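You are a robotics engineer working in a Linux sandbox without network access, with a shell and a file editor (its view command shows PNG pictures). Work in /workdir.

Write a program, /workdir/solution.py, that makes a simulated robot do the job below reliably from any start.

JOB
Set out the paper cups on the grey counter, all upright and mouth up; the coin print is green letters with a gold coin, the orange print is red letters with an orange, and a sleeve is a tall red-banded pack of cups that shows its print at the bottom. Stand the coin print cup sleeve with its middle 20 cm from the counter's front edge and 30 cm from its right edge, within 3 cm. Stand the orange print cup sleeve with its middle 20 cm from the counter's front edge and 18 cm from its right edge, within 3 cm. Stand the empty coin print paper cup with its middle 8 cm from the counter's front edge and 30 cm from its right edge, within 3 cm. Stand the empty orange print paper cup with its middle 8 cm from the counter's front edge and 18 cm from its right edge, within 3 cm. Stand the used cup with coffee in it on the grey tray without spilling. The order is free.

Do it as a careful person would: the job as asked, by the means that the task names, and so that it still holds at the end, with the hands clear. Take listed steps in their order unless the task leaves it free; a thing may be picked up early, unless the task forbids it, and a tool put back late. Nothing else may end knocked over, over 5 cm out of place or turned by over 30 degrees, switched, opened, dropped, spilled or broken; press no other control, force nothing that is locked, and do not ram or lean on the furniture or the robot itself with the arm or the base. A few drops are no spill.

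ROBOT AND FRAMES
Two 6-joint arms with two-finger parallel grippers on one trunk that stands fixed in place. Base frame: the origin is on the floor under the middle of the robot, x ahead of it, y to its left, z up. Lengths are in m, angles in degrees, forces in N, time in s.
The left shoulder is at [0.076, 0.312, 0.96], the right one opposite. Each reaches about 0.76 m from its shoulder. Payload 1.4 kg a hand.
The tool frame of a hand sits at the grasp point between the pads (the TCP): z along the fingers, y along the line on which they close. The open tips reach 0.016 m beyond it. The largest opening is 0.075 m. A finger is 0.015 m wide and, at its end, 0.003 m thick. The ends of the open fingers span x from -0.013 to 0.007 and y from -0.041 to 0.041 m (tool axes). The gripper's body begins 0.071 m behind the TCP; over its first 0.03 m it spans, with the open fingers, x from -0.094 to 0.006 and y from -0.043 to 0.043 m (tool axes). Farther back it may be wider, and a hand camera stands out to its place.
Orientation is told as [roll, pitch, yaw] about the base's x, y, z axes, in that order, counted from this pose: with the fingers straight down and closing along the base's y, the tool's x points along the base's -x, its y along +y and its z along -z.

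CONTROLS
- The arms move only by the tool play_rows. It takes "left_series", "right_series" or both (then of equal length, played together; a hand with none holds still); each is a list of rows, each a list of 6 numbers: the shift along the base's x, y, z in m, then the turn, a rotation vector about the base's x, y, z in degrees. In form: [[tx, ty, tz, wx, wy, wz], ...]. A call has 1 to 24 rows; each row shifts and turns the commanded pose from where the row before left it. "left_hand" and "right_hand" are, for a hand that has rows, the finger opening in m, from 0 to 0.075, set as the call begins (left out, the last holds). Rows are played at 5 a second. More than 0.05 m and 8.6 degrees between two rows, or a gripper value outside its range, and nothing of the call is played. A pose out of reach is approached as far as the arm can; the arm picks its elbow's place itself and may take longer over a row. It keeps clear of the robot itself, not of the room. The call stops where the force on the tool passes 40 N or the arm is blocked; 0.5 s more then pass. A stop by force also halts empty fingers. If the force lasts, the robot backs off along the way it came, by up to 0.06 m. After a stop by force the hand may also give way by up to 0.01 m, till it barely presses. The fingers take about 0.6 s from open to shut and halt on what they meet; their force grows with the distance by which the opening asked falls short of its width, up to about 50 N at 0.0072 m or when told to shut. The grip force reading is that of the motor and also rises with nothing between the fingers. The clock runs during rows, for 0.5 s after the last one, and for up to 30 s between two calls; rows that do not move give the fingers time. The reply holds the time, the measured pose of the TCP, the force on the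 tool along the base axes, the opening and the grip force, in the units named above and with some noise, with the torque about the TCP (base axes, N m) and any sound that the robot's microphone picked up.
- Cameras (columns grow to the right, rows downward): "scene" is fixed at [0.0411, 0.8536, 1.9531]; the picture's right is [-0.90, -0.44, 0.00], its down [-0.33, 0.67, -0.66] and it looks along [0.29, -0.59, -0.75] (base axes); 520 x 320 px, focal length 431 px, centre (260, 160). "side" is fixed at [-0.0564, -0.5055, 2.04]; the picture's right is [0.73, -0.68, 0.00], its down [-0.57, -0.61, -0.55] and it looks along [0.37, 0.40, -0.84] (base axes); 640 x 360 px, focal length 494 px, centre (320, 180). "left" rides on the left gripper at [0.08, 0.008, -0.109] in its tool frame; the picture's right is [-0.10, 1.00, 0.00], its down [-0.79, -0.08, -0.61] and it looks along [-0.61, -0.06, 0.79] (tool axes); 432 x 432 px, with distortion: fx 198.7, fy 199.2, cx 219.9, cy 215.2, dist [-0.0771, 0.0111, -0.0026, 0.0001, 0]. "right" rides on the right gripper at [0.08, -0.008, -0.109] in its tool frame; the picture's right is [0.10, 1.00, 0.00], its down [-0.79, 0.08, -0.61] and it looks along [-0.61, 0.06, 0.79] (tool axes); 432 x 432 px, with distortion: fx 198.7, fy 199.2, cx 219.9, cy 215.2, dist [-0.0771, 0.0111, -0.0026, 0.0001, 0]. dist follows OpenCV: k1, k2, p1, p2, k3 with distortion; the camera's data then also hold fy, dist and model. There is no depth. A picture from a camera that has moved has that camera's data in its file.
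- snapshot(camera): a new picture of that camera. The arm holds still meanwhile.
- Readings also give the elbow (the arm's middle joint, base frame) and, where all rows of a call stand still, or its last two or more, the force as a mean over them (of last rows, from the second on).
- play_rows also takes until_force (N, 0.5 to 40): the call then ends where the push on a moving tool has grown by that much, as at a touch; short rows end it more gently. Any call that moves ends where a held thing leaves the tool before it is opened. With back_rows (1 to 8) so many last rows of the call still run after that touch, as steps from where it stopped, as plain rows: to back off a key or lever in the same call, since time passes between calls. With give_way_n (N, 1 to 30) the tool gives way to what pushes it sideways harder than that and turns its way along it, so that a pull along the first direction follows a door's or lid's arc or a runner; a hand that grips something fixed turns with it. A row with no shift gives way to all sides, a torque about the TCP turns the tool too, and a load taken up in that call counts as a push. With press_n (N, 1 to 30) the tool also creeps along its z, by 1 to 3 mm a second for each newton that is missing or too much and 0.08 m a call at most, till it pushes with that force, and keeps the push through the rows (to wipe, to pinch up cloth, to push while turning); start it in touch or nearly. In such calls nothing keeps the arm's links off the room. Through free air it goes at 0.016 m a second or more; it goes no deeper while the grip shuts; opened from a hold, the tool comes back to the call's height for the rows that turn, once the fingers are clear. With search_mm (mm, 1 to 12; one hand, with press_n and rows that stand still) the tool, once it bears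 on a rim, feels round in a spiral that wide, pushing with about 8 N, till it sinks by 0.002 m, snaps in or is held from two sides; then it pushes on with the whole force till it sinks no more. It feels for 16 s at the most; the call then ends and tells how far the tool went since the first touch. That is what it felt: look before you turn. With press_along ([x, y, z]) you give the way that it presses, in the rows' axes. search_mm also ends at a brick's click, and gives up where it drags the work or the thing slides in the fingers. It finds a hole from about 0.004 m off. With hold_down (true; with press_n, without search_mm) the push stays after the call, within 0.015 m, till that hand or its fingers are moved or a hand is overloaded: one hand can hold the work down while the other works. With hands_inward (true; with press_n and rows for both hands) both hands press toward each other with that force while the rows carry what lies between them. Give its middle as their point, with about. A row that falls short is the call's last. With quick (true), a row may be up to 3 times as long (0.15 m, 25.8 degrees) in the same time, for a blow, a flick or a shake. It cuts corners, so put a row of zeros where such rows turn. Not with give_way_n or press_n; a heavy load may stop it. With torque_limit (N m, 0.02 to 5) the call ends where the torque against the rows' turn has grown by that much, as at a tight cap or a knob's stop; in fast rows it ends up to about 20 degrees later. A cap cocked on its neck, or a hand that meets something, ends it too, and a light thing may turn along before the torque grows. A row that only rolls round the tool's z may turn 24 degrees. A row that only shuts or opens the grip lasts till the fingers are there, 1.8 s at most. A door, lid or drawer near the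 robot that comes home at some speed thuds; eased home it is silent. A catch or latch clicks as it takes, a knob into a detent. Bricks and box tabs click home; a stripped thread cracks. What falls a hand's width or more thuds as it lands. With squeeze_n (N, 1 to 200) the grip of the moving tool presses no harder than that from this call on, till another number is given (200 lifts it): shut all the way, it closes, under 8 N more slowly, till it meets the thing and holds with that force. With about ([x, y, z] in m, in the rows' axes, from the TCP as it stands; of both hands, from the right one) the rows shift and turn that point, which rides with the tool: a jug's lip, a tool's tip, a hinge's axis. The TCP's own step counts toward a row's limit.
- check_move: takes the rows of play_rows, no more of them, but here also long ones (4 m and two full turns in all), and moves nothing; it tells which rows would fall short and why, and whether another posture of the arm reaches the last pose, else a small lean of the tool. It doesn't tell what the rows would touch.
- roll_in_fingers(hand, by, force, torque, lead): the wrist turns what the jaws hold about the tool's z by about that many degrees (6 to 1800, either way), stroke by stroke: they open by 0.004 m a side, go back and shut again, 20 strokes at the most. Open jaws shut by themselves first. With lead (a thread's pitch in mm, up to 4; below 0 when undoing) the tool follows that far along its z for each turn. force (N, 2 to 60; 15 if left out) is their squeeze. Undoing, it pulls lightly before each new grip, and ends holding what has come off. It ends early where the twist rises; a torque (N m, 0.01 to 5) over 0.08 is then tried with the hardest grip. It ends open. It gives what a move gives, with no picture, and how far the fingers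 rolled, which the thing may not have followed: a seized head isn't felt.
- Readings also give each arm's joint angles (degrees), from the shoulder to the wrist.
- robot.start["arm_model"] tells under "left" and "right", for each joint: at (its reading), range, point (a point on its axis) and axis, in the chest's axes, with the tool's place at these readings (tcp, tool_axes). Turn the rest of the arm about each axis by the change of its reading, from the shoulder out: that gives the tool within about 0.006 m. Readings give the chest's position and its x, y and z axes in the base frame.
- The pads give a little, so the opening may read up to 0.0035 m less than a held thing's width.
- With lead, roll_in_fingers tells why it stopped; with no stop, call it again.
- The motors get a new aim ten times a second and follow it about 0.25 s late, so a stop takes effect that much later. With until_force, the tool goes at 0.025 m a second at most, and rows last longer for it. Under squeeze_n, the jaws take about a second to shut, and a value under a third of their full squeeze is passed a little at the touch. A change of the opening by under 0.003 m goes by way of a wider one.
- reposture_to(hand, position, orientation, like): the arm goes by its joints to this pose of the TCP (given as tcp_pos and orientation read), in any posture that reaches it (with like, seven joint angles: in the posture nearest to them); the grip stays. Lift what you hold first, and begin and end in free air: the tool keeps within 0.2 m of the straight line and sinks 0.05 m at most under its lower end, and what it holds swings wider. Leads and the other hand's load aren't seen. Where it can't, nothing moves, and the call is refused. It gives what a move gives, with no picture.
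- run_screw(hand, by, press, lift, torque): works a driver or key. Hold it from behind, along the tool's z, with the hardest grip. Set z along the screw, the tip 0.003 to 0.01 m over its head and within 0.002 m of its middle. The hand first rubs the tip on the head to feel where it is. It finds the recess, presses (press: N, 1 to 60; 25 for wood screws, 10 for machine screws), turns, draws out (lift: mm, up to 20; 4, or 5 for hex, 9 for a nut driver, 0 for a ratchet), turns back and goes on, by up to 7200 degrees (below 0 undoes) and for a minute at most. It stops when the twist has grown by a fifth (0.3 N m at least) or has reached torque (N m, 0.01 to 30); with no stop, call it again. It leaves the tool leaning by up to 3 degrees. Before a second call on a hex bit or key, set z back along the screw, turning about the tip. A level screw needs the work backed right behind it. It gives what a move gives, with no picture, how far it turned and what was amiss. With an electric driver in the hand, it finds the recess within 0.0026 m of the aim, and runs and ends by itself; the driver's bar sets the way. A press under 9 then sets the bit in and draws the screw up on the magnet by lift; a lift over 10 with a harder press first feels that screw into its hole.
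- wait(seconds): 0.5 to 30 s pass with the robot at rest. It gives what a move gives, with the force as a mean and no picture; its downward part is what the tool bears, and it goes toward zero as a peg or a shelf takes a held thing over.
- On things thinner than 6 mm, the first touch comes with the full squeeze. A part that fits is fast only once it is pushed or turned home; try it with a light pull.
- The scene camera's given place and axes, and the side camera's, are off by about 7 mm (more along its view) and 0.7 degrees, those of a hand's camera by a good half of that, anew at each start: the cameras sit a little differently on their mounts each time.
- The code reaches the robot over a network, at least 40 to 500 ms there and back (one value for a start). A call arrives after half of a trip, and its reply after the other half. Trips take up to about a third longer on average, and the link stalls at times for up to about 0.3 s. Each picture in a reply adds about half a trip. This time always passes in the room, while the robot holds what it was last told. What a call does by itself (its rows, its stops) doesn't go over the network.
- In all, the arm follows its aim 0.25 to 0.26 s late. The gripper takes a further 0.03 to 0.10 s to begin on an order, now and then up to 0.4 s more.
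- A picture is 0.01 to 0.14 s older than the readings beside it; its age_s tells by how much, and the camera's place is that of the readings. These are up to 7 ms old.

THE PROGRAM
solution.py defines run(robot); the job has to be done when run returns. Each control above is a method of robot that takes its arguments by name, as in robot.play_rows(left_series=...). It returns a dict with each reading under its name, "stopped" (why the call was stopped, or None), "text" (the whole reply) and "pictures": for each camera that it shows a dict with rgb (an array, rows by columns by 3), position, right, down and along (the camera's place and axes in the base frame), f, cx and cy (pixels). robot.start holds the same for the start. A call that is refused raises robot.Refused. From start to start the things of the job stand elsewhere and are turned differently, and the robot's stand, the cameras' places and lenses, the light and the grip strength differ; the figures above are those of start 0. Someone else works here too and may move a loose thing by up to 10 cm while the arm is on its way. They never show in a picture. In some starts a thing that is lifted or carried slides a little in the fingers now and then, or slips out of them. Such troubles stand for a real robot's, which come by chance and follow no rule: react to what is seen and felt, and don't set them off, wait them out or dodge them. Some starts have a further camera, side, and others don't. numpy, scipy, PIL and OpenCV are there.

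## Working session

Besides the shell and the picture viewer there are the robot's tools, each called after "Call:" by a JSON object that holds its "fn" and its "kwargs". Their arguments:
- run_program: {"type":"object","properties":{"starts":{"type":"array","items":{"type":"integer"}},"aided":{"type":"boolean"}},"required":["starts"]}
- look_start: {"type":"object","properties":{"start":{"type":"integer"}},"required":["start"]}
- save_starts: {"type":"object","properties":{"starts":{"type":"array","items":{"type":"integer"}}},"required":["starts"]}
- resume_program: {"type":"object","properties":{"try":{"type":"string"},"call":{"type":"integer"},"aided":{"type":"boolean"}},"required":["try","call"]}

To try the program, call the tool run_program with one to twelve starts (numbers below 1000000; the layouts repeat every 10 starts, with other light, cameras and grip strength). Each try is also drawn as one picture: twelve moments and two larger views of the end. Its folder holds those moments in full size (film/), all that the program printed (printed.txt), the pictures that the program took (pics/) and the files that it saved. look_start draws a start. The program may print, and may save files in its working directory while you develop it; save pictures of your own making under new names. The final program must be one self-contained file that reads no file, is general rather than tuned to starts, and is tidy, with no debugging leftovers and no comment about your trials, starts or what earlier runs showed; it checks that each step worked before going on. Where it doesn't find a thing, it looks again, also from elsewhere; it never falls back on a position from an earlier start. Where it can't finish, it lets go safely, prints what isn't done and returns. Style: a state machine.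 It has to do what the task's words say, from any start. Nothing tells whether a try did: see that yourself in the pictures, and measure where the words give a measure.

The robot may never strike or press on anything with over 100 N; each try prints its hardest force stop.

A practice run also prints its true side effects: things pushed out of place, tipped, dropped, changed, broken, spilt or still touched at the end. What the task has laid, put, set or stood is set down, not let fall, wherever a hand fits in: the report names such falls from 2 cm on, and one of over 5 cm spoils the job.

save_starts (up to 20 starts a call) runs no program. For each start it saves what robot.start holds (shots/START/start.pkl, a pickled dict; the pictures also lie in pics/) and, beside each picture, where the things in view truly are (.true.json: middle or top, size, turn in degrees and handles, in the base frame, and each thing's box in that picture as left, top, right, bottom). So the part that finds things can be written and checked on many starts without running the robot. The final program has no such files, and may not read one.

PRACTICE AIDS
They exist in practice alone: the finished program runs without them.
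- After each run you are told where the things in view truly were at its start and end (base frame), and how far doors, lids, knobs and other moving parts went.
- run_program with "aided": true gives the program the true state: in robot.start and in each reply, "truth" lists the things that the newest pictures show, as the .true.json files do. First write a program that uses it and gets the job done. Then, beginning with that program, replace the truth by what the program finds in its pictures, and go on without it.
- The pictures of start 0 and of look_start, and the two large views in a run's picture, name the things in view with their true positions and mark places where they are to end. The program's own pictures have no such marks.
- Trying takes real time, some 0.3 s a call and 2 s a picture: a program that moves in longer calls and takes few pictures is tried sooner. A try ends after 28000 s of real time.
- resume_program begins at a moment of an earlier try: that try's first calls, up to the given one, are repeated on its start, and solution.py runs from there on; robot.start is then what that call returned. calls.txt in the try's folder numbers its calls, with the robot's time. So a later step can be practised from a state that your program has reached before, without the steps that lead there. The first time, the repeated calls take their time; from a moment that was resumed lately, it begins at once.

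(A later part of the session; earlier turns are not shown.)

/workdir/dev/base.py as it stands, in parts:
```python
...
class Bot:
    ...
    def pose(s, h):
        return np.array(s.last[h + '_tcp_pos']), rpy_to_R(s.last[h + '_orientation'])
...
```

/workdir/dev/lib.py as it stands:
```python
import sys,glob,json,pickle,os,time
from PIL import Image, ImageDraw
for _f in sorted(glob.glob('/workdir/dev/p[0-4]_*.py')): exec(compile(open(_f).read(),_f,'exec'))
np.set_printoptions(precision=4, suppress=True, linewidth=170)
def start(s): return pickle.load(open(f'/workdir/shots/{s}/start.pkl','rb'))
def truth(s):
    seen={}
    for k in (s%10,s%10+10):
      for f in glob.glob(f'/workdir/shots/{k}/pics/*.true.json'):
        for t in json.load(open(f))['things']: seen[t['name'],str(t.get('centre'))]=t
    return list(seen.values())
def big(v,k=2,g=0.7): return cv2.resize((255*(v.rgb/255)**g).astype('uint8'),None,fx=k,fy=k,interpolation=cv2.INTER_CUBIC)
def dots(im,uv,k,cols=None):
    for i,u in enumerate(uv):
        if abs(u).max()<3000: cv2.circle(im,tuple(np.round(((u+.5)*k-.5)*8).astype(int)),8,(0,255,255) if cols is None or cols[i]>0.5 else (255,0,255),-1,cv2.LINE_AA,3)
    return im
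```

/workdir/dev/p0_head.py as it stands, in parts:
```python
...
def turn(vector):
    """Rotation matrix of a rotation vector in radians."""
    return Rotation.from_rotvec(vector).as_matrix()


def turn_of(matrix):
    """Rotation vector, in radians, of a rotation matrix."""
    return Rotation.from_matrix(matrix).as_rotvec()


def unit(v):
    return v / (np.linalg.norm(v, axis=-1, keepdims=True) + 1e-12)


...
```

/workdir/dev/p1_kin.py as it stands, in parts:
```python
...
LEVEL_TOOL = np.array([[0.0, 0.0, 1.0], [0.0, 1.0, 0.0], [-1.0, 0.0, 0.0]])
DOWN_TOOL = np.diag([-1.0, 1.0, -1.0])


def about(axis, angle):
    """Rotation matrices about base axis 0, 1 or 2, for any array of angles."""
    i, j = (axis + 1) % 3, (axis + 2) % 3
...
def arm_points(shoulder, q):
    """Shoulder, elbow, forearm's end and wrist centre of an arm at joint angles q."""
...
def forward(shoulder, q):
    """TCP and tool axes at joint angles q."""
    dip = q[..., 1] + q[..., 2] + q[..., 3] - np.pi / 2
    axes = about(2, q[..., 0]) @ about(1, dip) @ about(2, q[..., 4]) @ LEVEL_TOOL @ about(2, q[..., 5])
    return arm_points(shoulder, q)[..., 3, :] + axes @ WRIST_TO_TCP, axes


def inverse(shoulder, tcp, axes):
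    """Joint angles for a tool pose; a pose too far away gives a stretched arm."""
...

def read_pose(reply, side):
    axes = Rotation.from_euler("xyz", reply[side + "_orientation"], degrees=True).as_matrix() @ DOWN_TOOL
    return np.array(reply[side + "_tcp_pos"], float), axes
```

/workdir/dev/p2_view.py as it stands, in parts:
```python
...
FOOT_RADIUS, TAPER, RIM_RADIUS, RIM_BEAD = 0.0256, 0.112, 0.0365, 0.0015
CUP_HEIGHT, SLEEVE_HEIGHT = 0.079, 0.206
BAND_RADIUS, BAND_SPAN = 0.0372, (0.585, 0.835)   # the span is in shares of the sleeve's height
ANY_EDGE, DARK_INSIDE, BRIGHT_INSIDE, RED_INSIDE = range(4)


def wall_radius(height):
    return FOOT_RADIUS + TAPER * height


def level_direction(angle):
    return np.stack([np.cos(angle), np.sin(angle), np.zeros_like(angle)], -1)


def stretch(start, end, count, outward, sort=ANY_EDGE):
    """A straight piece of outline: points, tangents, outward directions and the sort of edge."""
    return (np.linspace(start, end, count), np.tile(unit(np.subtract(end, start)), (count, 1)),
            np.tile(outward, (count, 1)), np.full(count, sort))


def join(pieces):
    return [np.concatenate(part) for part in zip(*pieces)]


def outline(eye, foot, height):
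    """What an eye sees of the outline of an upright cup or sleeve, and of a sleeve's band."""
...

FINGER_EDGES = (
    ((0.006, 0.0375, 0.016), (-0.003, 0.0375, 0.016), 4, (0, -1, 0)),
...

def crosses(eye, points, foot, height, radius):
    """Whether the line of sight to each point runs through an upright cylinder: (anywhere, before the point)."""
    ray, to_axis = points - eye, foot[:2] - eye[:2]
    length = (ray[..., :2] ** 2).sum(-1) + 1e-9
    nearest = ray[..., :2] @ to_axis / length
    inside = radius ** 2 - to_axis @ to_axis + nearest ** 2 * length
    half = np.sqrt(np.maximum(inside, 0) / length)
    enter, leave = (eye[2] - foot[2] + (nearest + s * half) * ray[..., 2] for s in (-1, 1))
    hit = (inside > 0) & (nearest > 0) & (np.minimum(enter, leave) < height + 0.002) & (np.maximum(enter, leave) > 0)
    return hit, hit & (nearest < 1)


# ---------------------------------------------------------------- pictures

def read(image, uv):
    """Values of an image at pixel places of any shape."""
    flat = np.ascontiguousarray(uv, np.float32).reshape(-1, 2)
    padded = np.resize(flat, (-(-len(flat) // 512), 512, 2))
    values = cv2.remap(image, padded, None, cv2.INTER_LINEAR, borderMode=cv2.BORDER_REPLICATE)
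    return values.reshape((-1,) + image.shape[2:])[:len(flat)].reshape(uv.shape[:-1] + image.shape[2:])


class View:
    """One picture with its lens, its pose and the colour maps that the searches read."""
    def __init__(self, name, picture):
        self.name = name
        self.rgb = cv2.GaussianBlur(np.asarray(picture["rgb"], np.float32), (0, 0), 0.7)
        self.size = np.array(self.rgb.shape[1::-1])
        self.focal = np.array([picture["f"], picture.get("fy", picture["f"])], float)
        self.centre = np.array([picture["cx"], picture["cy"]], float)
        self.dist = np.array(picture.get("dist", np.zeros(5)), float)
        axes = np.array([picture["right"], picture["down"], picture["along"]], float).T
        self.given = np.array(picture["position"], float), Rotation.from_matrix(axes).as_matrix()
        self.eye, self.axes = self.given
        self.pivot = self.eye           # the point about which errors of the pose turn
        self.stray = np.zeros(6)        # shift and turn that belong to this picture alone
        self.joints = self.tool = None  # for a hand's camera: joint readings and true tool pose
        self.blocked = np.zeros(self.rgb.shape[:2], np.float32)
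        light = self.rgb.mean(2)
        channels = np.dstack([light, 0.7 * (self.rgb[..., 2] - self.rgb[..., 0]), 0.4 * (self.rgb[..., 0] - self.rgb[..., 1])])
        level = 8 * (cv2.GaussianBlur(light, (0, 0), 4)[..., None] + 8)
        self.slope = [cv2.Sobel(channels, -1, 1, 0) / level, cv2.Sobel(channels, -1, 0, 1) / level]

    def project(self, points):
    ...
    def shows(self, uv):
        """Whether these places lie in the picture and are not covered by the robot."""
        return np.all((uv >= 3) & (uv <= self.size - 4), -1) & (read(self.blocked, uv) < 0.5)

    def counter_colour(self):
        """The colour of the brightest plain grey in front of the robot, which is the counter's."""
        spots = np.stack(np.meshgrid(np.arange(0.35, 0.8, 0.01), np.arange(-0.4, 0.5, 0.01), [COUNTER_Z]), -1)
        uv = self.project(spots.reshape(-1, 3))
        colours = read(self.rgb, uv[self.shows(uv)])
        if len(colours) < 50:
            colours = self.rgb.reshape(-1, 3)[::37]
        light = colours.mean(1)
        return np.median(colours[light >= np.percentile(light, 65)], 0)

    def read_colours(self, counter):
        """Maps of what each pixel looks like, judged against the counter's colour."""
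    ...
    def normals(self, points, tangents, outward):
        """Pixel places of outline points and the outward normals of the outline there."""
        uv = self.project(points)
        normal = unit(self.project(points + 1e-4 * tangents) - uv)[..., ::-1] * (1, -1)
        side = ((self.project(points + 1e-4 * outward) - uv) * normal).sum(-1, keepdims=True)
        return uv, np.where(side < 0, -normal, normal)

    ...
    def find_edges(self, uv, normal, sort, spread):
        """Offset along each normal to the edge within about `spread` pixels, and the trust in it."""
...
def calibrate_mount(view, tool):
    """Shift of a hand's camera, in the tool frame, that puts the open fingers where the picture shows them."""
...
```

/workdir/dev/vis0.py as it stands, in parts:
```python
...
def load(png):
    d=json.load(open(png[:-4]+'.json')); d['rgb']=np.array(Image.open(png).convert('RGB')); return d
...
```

```bash
cd /workdir/dev && python3 - <<'EOF'
s=open('p2_view.py').read()
a=s.index('FINGER_EDGES = ('); b=s.index('def crosses')
s=s[:a]+s[b:]
s=s.replace('''ANY_EDGE, DARK_INSIDE, BRIGHT_INSIDE, RED_INSIDE = range(4)
''','''ANY_EDGE, DARK_INSIDE, BRIGHT_INSIDE, RED_INSIDE = range(4)
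FINGER_EDGES = (   # start, end, number of points and outward direction, in the tool frame
    ((0.006, 0.0378, 0.016), (-0.003, 0.0380, 0.016), 4, (0, -1, 0)),
    ((-0.008, 0.0377, 0.013), (-0.034, 0.0389, -0.0155), 12, (0, -1, 0)),
    ((0.007, 0.0397, 0.013), (0.007, 0.0432, -0.007), 12, (0, 1, 0)),
)
''')
open('p2_view.py','w').write(s)
EOF
cat > p3_world.py <<'EOF'

# ---------------------------------------------------------------- the world as the pictures show it

SIDES = ("left", "right")
TRAY_HALF, TRAY_RIM, TRAY_FLOOR = np.array([0.215, 0.16]), 0.022, 0.004
WORK_AREA = ((0.24, 0.90), (-0.55, 0.62))
HAND_STRAY = np.array([0.0015] * 3 + [np.radians(0.4)] * 3)
FIXED_STRAY = np.array([0.0007] * 3 + [np.radians(0.03)] * 3)
COARSE, FINE = (4, 3, 2.5, 2, 1.5, 1.5, 1, 1), (2, 1.5, 1.5, 1, 1)


def grid(xs, ys, step):
    return np.stack(np.meshgrid(np.arange(xs[0], xs[1] + 1e-6, step), np.arange(ys[0], ys[1] + 1e-6, step)), -1).reshape(-1, 2)


def patch(middle, radius, step):
    return middle + grid((-radius, radius), (-radius, radius), step)


def at_height(xy, z):
    return np.concatenate([xy, np.broadcast_to(z, np.shape(xy)[:-1])[..., None]], -1)


def flat_turn(angle):
    return about(2, angle)[..., :2, :2]


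class Belief:
    """Named groups of numbers with a joint covariance; a fit moves `value`, `accept` makes it the new prior."""

    def __init__(self):
        self.index = {}
        self.mean = self.value = np.zeros(0)
        self.cov = self.fitted = np.zeros((0, 0))

    def __getitem__(self, key):
        return self.value[self.index[key]]

    def reset(self, key, value, spread):
        if key not in self.index:
            self.index[key] = slice(len(self.mean), len(self.mean) + len(value))
            self.mean, self.value = np.append(self.mean, value), np.append(self.value, value)
            self.cov = np.pad(self.cov, (0, len(value)))
        own = self.index[key]
        self.mean[own] = self.value[own] = value
        self.cov[own], self.cov[:, own] = 0, 0
        self.cov[own, own] = spread if np.ndim(spread) == 2 else np.diag(np.square(spread))
        self.fitted = self.cov.copy()

    def loosen(self, key, spread):
        self.cov[self.index[key], self.index[key]] += np.diag(np.square(spread))

    def accept(self):
        self.mean, self.cov = self.value.copy(), self.fitted.copy()


@dataclass(eq=False)
class Thing:
    """A cup or a sleeve; its place and height are kept in the belief."""
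    sleeve: bool
    role: str = ""
    floor: float = COUNTER_Z
    held: bool = False
    inks: np.ndarray = field(default_factory=lambda: np.zeros(2))   # green and red print seen
    coffee: float = 0.0


class World:
    """Cups, sleeves, counter and tray, together with the errors of the arms' readings and of the cameras."""

    def __init__(self, start):
        self.belief = Belief()
        self.things = []
        self.tray = None
        self.colour = {}
        self.shoulder, self.given_mount, self.mount = {}, {}, {}
        self.random = np.random.default_rng(0)
        for side in SIDES:
            joints = start["arm_model"][side]["point"]
            self.shoulder[side] = np.add(start["chest position"], [joints[0][0], joints[0][1], joints[1][2]])
            tcp, axes = read_pose(start, side)
            view = View(side, start["pictures"][side])
            self.given_mount[side] = axes.T @ (view.eye - tcp), axes.T @ view.axes
            self.belief.reset(side, np.zeros(9), self.arm_prior(side))
        self.fixed = [name for name in start["pictures"] if name not in SIDES]
        for name in self.fixed:
            self.belief.reset(name, np.zeros(6), [0.007] * 3 + [np.radians(0.6)] * 3)

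    # --- arms: offsets of the six joints and a shift of the shoulder

    def arm_prior(self, side):
        """Joint offsets of a few degrees that leave the TCP nearly right when the fingers point down."""
        self.belief.reset(side, np.zeros(9), np.ones(9))
        cov = np.diag(np.square([*np.radians([1.5, 2, 2, 3.5, 3, 3]), 0.02, 0.02, 0.02]))
        slope = self.arm_slope(side, np.radians([0, 25, 95, 60, 0, 0]))[:3]
        return cov - cov @ slope.T @ np.linalg.inv(slope @ cov @ slope.T + 0.007 ** 2 * np.eye(3)) @ slope @ cov

    def true_pose(self, side, joints):
        """Where the tool truly is at these joint readings."""
        errors = self.belief[side]
        return forward(self.shoulder[side] + errors[6:], joints + errors[:6])

    def joints_for(self, side, tcp, axes):
        """The joint readings at which the tool truly has this pose."""
        errors = self.belief[side]
        return inverse(self.shoulder[side] + errors[6:], tcp, axes) - errors[:6]

    def arm_slope(self, side, joints):
        """How the tool's shift and turn depend on the arm's errors."""
        tcp, axes = self.true_pose(side, joints + 1e-5 * np.eye(7, 6, -1))
        change = np.hstack([tcp[1:] - tcp[0], turn_of(axes[1:] @ axes[0].T)]).T / 1e-5
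        return np.hstack([change, np.eye(6, 3)])

    # --- pictures

    def view(self, name, picture, joints):
        """Prepares a picture; joints holds the readings of both arms."""
        view = View(name, picture)
        if name in SIDES:
            offset, lens = self.given_mount[name]
            axes = view.axes @ lens.T
            tcp = view.eye - axes @ offset
            view.joints = inverse(self.shoulder[name], tcp, axes)
            if name not in self.mount:
                self.mount[name] = offset + calibrate_mount(view, (tcp, axes))[0], lens
            view.block_own_hand()
        self.place(view)
        for side in SIDES:
            if side != name:
                view.block(*robot_balls(self.shoulder[side], joints[side], *self.true_pose(side, joints[side])))
        if name not in self.colour:
            self.colour[name] = view.counter_colour()
        view.read_colours(self.colour[name])
        return view

    def place(self, view):
        """Puts a view at its believed pose; returns how that pose depends on the belief."""
        if view.joints is None:
            errors = self.belief[view.name] + view.stray
            view.eye = view.pivot = view.given[0] + errors[:3]
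            view.axes = turn(errors[3:]) @ view.given[1]
            return np.eye(6)
        tcp, axes = self.true_pose(view.name, view.joints)
        view.tool = tcp, axes = tcp + view.stray[:3], turn(view.stray[3:]) @ axes
        offset, lens = self.mount[view.name]
        view.eye, view.axes, view.pivot = tcp + axes @ offset, axes @ lens, tcp
        return self.arm_slope(view.name, view.joints)

    def xy(self, thing):
        return self.belief[thing][:2].copy()

    def foot(self, thing):
        return at_height(self.xy(thing), thing.floor)

    def height(self, thing):
        return self.belief[thing][2]

    def standing(self):
        return [thing for thing in self.things if not thing.held]

    def put(self, thing, xy, spread):
        """Forgets where a thing was and takes it to stand near xy."""
        known = thing in self.belief.index
        height = self.height(thing) if known else SLEEVE_HEIGHT if thing.sleeve else CUP_HEIGHT
        self.belief.reset(thing, [*xy, height], [spread, spread, (0.001 if known else 0.004) if thing.sleeve else 0.0002])
        thing.floor = COUNTER_Z + TRAY_FLOOR * (self.tray is not None and self.tray_room(xy) > 0)

    def in_sight(self, view, points, but=None):
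        seen = view.shows(view.project(points))
        for other in self.standing():
            if other is not but:
                seen &= ~crosses(view.eye, points, self.foot(other), self.height(other), BAND_RADIUS + 0.002)[1]
        return seen

    # --- counter and tray

    def on_counter(self, place):
        """Base x and y of a place given by its distances from the counter's front and right edges."""
        counter = self.belief["counter"]
        return counter[:2] + np.asarray(place) @ flat_turn(counter[2]).T

    def from_edges(self, xy):
        counter = self.belief["counter"]
        return (xy - counter[:2]) @ flat_turn(counter[2])

    def tray_room(self, xy):
        """Distance inward from the tray's outer edge; below zero outside it."""
        over = np.abs((xy - self.tray[:2]) @ flat_turn(self.tray[2])) - TRAY_HALF
        return -np.linalg.norm(np.maximum(over, 0), axis=-1) - np.minimum(over.max(-1), 0)

    # --- fitting outlines to edges

    def outlines(self, view):
        """For each thing and the counter: its outline and how the points move with its numbers."""
        for thing in self.standing():
            pieces = outline(view.eye, self.foot(thing), self.height(thing))
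            motion = np.tile(np.eye(3), (len(pieces[0]), 1, 1))
            motion[:, 2, 2] = (pieces[0][:, 2] - thing.floor) / self.height(thing)
            yield thing, pieces, motion
        if "counter" in self.belief.index:
            spots = at_height(self.on_counter([[0, 0.01], [0, 0.42], [0.01, 0], [0.42, 0]]), COUNTER_Z)
            pieces = join([stretch(*spots[:2], 40, (-1, 0, 0), BRIGHT_INSIDE), stretch(*spots[2:], 40, (0, -1, 0), BRIGHT_INSIDE)])
            motion = np.tile(np.eye(3), (80, 1, 1))
            motion[:, :, 2] = np.cross(UP, pieces[0] - at_height(self.belief["counter"][:2], COUNTER_Z))
            yield "counter", pieces, motion

    def fit(self, views, spreads=FINE):
        """Moves the belief until the outlines lie on the edges in these views."""
        belief, count = self.belief, len(self.belief.mean)
        prior = np.linalg.inv(belief.cov)
        for spread in spreads:
            info, drive = np.pad(prior, (0, 6 * len(views))), np.pad(prior @ (belief.mean - belief.value), (0, 6 * len(views)))
            for k, view in enumerate(views):
                own = slice(count + 6 * k, count + 6 * k + 6)
                stiffness = (FIXED_STRAY if view.joints is None else HAND_STRAY) ** -2
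                info[own, own] += np.diag(stiffness)
                drive[own] -= stiffness * view.stray
                pose_slope = self.place(view)
                view.support = {}
                for key, (points, tangents, outward, sort), motion in self.outlines(view):
                    seen = self.in_sight(view, points, key)
                    if seen.sum() < 8:
                        continue
                    points = points[seen]
                    uv, normal = view.normals(points, tangents[seen], outward[seen])
                    offset, trust = view.find_edges(uv, normal, sort[seen], spread)
                    view.support[key] = seen.mean(), trust.mean()
                    pull = view.pull(points, normal)
                    slope = np.zeros((len(points), len(drive)))
                    slope[:, own] = -np.hstack([pull, np.cross(points - view.pivot, pull)])
                    slope[:, belief.index[view.name]] = slope[:, own] @ pose_slope
                    slope[:, belief.index[key]] = np.einsum("ni,nij->nj", pull, motion[seen])
                    weighed = slope.T * trust / (1.5 * spread) ** 2
                    info += weighed @ slope
                    drive += weighed @ offset
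            cov = np.linalg.inv(info)
            step = cov @ drive
            belief.value, belief.fitted = belief.value + step[:count], cov[:count, :count]
            for view, change in zip(views, step[count:].reshape(-1, 6)):
                view.stray = view.stray + change
        for view in views:
            self.place(view)

    # --- searching by colour

    @staticmethod
    def probes(eye, feet, sleeve):
        """Points on and beside things at these places: (points, weight, whether they test the band's red)."""
        ahead = unit((feet - eye) * (1, 1, 0))[:, None]
        aside = np.cross(UP, ahead)

        def spots(offsets):
            offsets = np.array(list(offsets))
            return feet[:, None] + offsets[:, :1] * ahead + offsets[:, 1:2] * aside + offsets[:, 2:] * UP

        def hoops(heights, radius, angles):
            return spots((-radius(z) * np.cos(a), radius(z) * np.sin(a), z) for z in heights for a in np.radians(angles))

        def beside(heights, radius):
            return spots((0, s * radius(z), z) for z in heights for s in (-1, 1))

        front = (-90, -40, 0, 40, 90)
        groups = [(hoops((0.006, 0.024, 0.042, 0.06), lambda z: 0.88 * wall_radius(z), front), 0.5 if sleeve else 0.7, False),
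                  (beside((0.015, 0.04, 0.065), lambda z: 1.3 * wall_radius(z)), -0.15, False)]
        if sleeve:
            groups += [(hoops((0.128, 0.146, 0.164), lambda z: 0.88 * BAND_RADIUS, front), 0.5, True),
                       (beside((0.135, 0.155), lambda z: 1.3 * BAND_RADIUS), -0.15, True)]
        else:
            groups.append((hoops((0.074,), lambda z: 0.85 * RIM_RADIUS, range(0, 360, 45)), 0.3, False))
        return groups

    def cover(self, view, but=None):
        """Distance to the known things at each pixel; zero where their own paper or band explains the colour."""
        depth = np.full(view.blocked.shape, 9.0, np.float32)
        hoop = level_direction(np.linspace(0, 2 * np.pi, 16, endpoint=False))
        parts = []
        for thing in self.standing():
            if thing is not but:
                foot, top = self.foot(thing), self.height(thing)
                parts.append((0.0, foot, (0, FOOT_RADIUS), (CUP_HEIGHT, RIM_RADIUS)))
                if thing.sleeve:
                    parts.append((np.hypot(*(foot - view.eye)[:2]), foot, (CUP_HEIGHT, BAND_RADIUS), (top, BAND_RADIUS)))
                    parts.append((0.0, foot, *((share * top, BAND_RADIUS) for share in BAND_SPAN)))
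        for distance, foot, *ends in sorted(parts, key=lambda part: -part[0]):
            uv = view.project(np.vstack([foot + z * UP + (radius + 0.002) * hoop for z, radius in ends]))
            if uv.min() > -999:
                cv2.fillConvexPoly(depth, cv2.convexHull(np.clip(uv, -2000, 2000).round().astype(np.int32)), float(distance))
        return depth

    def likeness(self, view, places, thing):
        """How much this view shows such a thing at each place (1 fully, below 0 not), and the share of it in sight."""
        feet, depth = at_height(places, thing.floor), self.cover(view, thing)
        distance = np.linalg.norm(places - view.eye[:2], axis=1)[:, None]
        score = share = 0
        for points, weight, band in self.probes(view.eye, feet, thing.sleeve):
            uv = view.project(points)
            free = view.shows(uv) & (read(depth, uv) > distance)
            value = read(view.band if band else view.cup, uv)
            score = score + weight * ((value if weight > 0 else np.maximum(value, 0)) * free).mean(1)
            share = share + max(weight, 0) * free.mean(1)
        return score, share

    def search(self, views, thing, places):
        """The place among these, refined, that looks most like the thing, and its score."""
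        for step in (0.002, None):
            score = sum(self.likeness(view, places, thing)[0] for view in views)
            for other in self.standing():
                if other is not thing:
                    score[np.linalg.norm(places - self.xy(other), axis=1) < 0.062] = -9
            best = places[np.argmax(score)]
            places = patch(best, 0.01, step) if step else None
        return best, score.max()

    def align(self, view):
        """Coarse search, within the doubt about a view's pose, for the pose that puts the things on their colours."""
        groups = [group for thing in self.standing() for group in self.probes(view.eye, self.foot(thing)[None], thing.sleeve)]
        slope, own = self.place(view), self.belief.index[view.name]
        doubt = 1.5 * slope @ self.belief.cov[own, own] @ slope.T + np.diag(2 * (HAND_STRAY if view.name in SIDES else FIXED_STRAY) ** 2)
        cov, stiffness = doubt, np.linalg.inv(doubt)
        for blur, count in ((5, 1500), (4, 500), (3, 300), (2, 300), (1.5, 300)):
            maps = [cv2.GaussianBlur(np.maximum(image, 0), (0, 0), blur) for image in (view.cup, view.band)]
            tries = self.random.multivariate_normal(np.zeros(6), cov, count)
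            total = view.stray + tries
            score = -0.01 * np.einsum("ni,ij,nj->n", total, stiffness, total)
            for points, weight, band in groups:
                moved = (points - view.pivot - tries[:, None, :3]) @ turn(tries[:, 3:]) + view.pivot
                uv = view.project(moved)
                score += weight * (1 + band) * ((read(maps[band], uv) - 0.3) * view.shows(uv)).mean(1)
            best = tries[np.argsort(-score)[:20]]
            view.stray = view.stray + best.mean(0)
            cov = 1.5 * np.cov(best.T) + 0.003 * doubt
            self.place(view)

EOF
python3 - <<'EOF'
s=open('/workdir/dev/p2_view.py').read()
s=s.replace('''    def counter_colour(self):''','''    def block(self, centres, radii):
        """Marks what these balls cover."""
        local = (centres - self.eye) @ self.axes
        for uv, (x, y, z), radius in zip(self.project(centres), local, radii):
            if z > 0.03 and np.hypot(x, y) < 2 * z:
                cv2.circle(self.blocked, tuple(uv.round().astype(int).tolist()), int(self.focal[0] * radius / z) + 2, 1.0, -1)

    def block_own_hand(self):
        """Marks the dark shape that reaches in from the picture's lower edge."""
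        light = self.rgb.max(2)
        dark = (light < 0.55 * np.percentile(light[:self.size[1] // 2], 75)).astype(np.uint8)
        dark[:int(0.4 * self.size[1])] = 0
        dark[int(0.75 * self.size[1]):, int(0.3 * self.size[0]):int(0.7 * self.size[0])] = 1
        labels = cv2.connectedComponents(dark)[1]
        hand = (labels == labels[-1, self.size[0] // 2]).astype(np.float32)
        self.blocked = np.maximum(self.blocked, cv2.dilate(hand, np.ones((7, 7))))

    def counter_colour(self):''')
s=s.replace('''        self.blocked = np.zeros(''','''        self.support = {}               # per outline: the share in sight and the trust in its edges
        self.blocked = np.zeros(''')
open('/workdir/dev/p2_view.py','w').write(s)
s=open('/workdir/dev/p1_kin.py').read()
s=s.replace('''def read_pose(''','''def robot_balls(shoulder, q, tcp, axes):
    """Centres and radii of balls that enclose an arm and its hand."""
    joints = arm_points(shoulder, q)
    links = np.vstack([np.linspace(joints[0], joints[1], 7), np.linspace(joints[1], joints[2], 7), joints[3]])
    return np.vstack([links, tcp + HAND_BALLS[:, :3] @ axes.T]), np.concatenate([[0.05] * 13, [0.07] * 2, HAND_BALLS[:, 3]])


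def read_pose(''')
s=s.replace('''DOWN_TOOL = np.diag([-1.0, 1.0, -1.0])
''','''DOWN_TOOL = np.diag([-1.0, 1.0, -1.0])
HAND_BALLS = np.array([[-0.044, 0, -0.12, 0.05], [-0.044, -0.02, -0.06, 0.06], [-0.044, 0.02, -0.06, 0.06],
                       [-0.01, -0.04, -0.01, 0.03], [-0.01, 0.04, -0.01, 0.03], [0.03, 0, -0.12, 0.02],
                       [0.058, 0, -0.12, 0.015], [0.082, 0, -0.122, 0.022]])
''')
open('/workdir/dev/p1_kin.py','w').write(s)
EOF
cat >> lib.py <<'EOF'
def joints_of(w,d): return {h:inverse(w.shoulder[h],*read_pose(d,h)) for h in SIDES}
def true_things(s): return [(np.array(t['centre'][:2]),'sleeve' in t['name'],t['size'][2],t['name']) for t in truth(s) if 'sleeve' in t['name'] or 'paper cup' in t['name']]
def true_corner(s): return np.array([t['top'][:2] for t in truth(s) if t['name']=='service counter'][0])-[0.13,0.77]
def overlay(w,v,k=2):
    im=big(v,k)
    b=cv2.resize(v.blocked,None,fx=k,fy=k)>0.5; im[b]=im[b]//2+np.uint8([0,0,50])
    for key,(p,t,o,so),m in w.outlines(v):
        seen=w.in_sight(v,p,key)
        if seen.sum():
            uv,n=v.normals(p[seen],t[seen],o[seen]); off,tr=v.find_edges(uv,n,so[seen],1); dots(im,uv,k,tr)
    return im
EOF
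cat > /tmp/t.py <<'EOF'
exec(open('/workdir/dev/lib.py').read())
out={}
for s in (5,0,16,3):
  d=start(s); log=pickle.load(open(f'/workdir/runs/007_start{s}/log.pkl','rb')); mount={}; col={}
  for tag,cam,rep,last in log:
    if cam not in SIDES: continue
    w=World(d); w.mount=mount; w.colour=col
    for xy,sl,h,n in true_things(s):
        t=Thing(sl); w.things.append(t); w.belief.reset(t,[*xy,h],[3e-4]*3)
    w.belief.reset('counter',[*true_corner(s),0],[1e-4]*3)
    t0=time.time(); v=w.view(cam,rep['pictures'][cam],joints_of(w,last)); w.align(v); t1=time.time(); w.fit([v],COARSE)
    p,R=forward(w.shoulder[cam],v.joints); e=np.append(v.tool[0]-p,turn_of(v.tool[1]@R.T))
    sup=np.array(list(v.support.values())); q=(sup[:,0]*sup[:,1]).sum()/sup[:,0].sum()
    out.setdefault((s,cam),[]).append((v.joints,e,q))
    if s in(5,3) and cam=='right':print(s,cam,np.degrees(v.joints).round(),(e[:3]*1000).round(1),np.degrees(R.T@e[3:]).round(1),'%.2f %.2f %.2f'%(q,t1-t0,time.time()-t1))
pickle.dump(out,open('/tmp/err.pkl','wb'))
for k,a in out.items(): print(k,np.round([x[2] for x in a],2))
EOF
time python3 /tmp/t.py
```

```text
5 right [ 31.  19.  65.  45. -26.  19.] [-15.6   9.   24.5] [ 0.2 -6.5  3.1] 0.77 0.18 0.06
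5 right [-21.  -3.  87.  53.  44. -38.] [-15.1  -9.6  18.8] [ 5.1 -2.6 -4.3] 0.73 0.11 0.06
5 right [ 43.  -0.  61.  82. -28.  32.] [-13.8  16.1  23.6] [-1.4 -6.2  3.2] 0.75 0.10 0.08
5 right [ 43.  -8. 100.  36. -30.  21.] [-21.9  11.   26.4] [-0.6 -6.5  3.3] 0.76 0.13 0.07
5 right [ 25. -26. 102.  54.  -7.   6.] [-13.7   7.9  27.7] [ 1.6 -7.1  1.1] 0.77 0.10 0.07
5 right [ 50. -12.  94.  66. -39.  46.] [-16.5  17.5  20.5] [-2.6 -5.7  4.3] 0.75 0.10 0.06
5 right [16.  1. 99. 13.  5. -2.] [-18.5   3.5  30.8] [ 2.6 -6.6 -0.4] 0.77 0.11 0.05
5 right [ 19. -14. 100.  35.  -9.   5.] [-15.5   2.6  28.7] [ 1.5 -7.   1.4] 0.78 0.10 0.06
5 right [ 38.  29.  51.  55. -42.  34.] [-19.9  12.4  22.1] [-1.3 -5.7  4.4] 0.75 0.11 0.06
5 right [ 24. -37. 120.  39.  -7.   4.] [-16.1   3.3  29.9] [ 1.4 -7.2  1.2] 0.77 0.10 0.06
5 right [  3. -16. 100.  56.  16. -19.] [-13.7  -1.4  21.8] [ 4.9 -5.9 -2. ] 0.75 0.10 0.07
5 right [ 24. -28. 106.  50.  -3.   3.] [-14.6   5.4  26.4] [ 2.5 -7.3  0.9] 0.76 0.11 0.07
3 right [ 37.  28.  50.  52. -32.  25.] [-1. -2. -5.] [ 1.2  1.7 -2.7] 0.71 0.14 0.06
3 right [-12.  -7.  92.  49.  39. -30.] [-7.3  0.3  1.1] [-0.8  2.   1.4] 0.73 0.10 0.07
3 right [ 49.  -1.  92.  38. -36.  26.] [-2.8 -4.8 -6.5] [ 0.8  1.2 -3.1] 0.76 0.11 0.06
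3 right [-18.  -1.  80.  81.  37. -58.] [-8.3 -6.2  0.8] [-2.1  0.6  1.1] 0.74 0.11 0.07
3 right [ 37. -20.  98.  54. -16.  14.] [-6.3 -7.  -5.1] [ 0.7  1.8 -2.3] 0.72 0.10 0.07
3 right [-16. -12.  99.  51.  41. -37.] [-8.   0.4 -0.6] [-0.9  1.4  1.5] 0.74 0.10 0.07
3 right [ 57.  -2.  85.  71. -42.  55.] [-6.  -5.7 -3.2] [ 1.8 -0.1 -2.9] 0.76 0.11 0.07
3 right [23.  5. 95. 13.  0.  0.] [-0.7 -2.8 -7.5] [-0.9  2.8 -1.3] 0.76 0.11 0.06
3 right [ 29.  -9.  95.  35. -17.  10.] [-2.2 -2.4 -5.9] [ 0.5  2.1 -2.1] 0.76 0.10 0.07
3 right [ 38. -31. 119.  36. -19.  12.] [-4.6 -5.6 -6.5] [ 0.4  1.9 -2.5] 0.74 0.11 0.07
3 right [ 16. -15. 100.  52.   9. -10.] [-8.5 -3.4 -1.9] [-0.   2.4 -0.6] 0.73 0.11 0.11
3 right [ 37. -22. 103.  49. -13.  10.] [-6.2 -5.7 -5.7] [ 0.6  2.  -2.2] 0.73 0.11 0.07
(5, 'right') [0.77 0.73 0.75 0.76 0.77 0.75 0.77 0.78 0.75 0.77 0.75 0.76]
(5, 'left') [0.79 0.8  0.79 0.79 0.78 0.8  0.8  0.8  0.79 0.79 0.79 0.81]
(0, 'right') [0.74 0.8  0.79 0.74 0.78 0.79 0.8  0.76 0.78 0.8  0.78 0.77]
(0, 'left') [0.74 0.75 0.76 0.75 0.76 0.76 0.75 0.74 0.74 0.75 0.74 0.74]
(16, 'right') [0.78 0.76 0.74 0.78 0.73 0.75 0.78 0.74 0.74 0.79 0.74 0.78]
(16, 'left') [0.78 0.79 0.79 0.77 0.78 0.57 0.79 0.65 0.79 0.78 0.77 0.76]
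(3, 'right') [0.71 0.73 0.76 0.74 0.72 0.74 0.76 0.76 0.76 0.74 0.73 0.73]
(3, 'left') [0.75 0.75 0.76 0.75 0.76 0.75 0.77 0.75 0.77 0.75 0.76 0.75]
real	0m19.507s
user	0m18.903s
sys	0m0.383s
```

```bash
cd /workdir && ls -la . dev runs && wc -l dev/*.py
```

```text
.:
total 40
drwxr-xr-x  7 agent agent 4096 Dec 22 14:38 .
drwxr-xr-x 22 root  root  4096 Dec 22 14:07 ..
drwxr-xr-x  2 agent agent 4096 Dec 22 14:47 dev
drwxr-xr-x  2 agent agent 4096 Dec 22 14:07 pics
drwxr-xr-x 11 agent agent 4096 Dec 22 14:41 runs
drwxr-xr-x 22 agent agent 4096 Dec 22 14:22 shots
-rw-r--r--  1 agent agent 6424 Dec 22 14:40 solution.py
drwxr-xr-x  3 agent agent 4096 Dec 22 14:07 start0

dev:
total 88
drwxr-xr-x 2 agent agent  4096 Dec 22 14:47 .
drwxr-xr-x 7 agent agent  4096 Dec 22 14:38 ..
-rw-r--r-- 1 agent agent  2381 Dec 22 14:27 base.py
-rw-r--r-- 1 agent agent  1098 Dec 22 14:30 dry.py
-rw-r--r-- 1 agent agent  1131 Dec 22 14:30 e1.py
-rw-r--r-- 1 agent agent  1250 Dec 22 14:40 e2.py
-rw-r--r-- 1 agent agent  2793 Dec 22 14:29 kin.py
-rw-r--r-- 1 agent agent  1626 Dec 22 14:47 lib.py
-rw-r--r-- 1 agent agent   520 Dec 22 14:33 mont.py
-rw-r--r-- 1 agent agent   765 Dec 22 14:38 p0_head.py
-rw-r--r-- 1 agent agent  3925 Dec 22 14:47 p1_kin.py
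-rw-r--r-- 1 agent agent 12864 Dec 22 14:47 p2_view.py
-rw-r--r-- 1 agent agent 16353 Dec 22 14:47 p3_world.py
-rw-r--r-- 1 agent agent  4929 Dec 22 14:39 v1.py
-rw-r--r-- 1 agent agent  1073 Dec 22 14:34 vis0.py

runs:
total 44
drwxr-xr-x 11 agent agent 4096 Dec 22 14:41 .
drwxr-xr-x  7 agent agent 4096 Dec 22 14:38 ..
drwxr-xr-x  3 agent agent 4096 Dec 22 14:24 002_start6
drwxr-xr-x  3 agent agent 4096 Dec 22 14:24 003_start4
drwxr-xr-x  4 agent agent 4096 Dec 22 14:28 004_start5
drwxr-xr-x  4 agent agent 4096 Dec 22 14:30 005_start5
drwxr-xr-x  4 agent agent 4096 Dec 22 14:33 006_start5
drwxr-xr-x  4 agent agent 4096 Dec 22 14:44 007_start0
drwxr-xr-x  4 agent agent 4096 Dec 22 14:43 007_start16
drwxr-xr-x  4 agent agent 4096 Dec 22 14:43 007_start3
drwxr-xr-x  4 agent agent 4096 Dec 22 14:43 007_start5
   48 dev/base.py
   22 dev/dry.py
   30 dev/e1.py
   26 dev/e2.py
   46 dev/kin.py
   27 dev/lib.py
   13 dev/mont.py
   30 dev/p0_head.py
   80 dev/p1_kin.py
  234 dev/p2_view.py
  333 dev/p3_world.py
   88 dev/v1.py
   21 dev/vis0.py
  998 total
```

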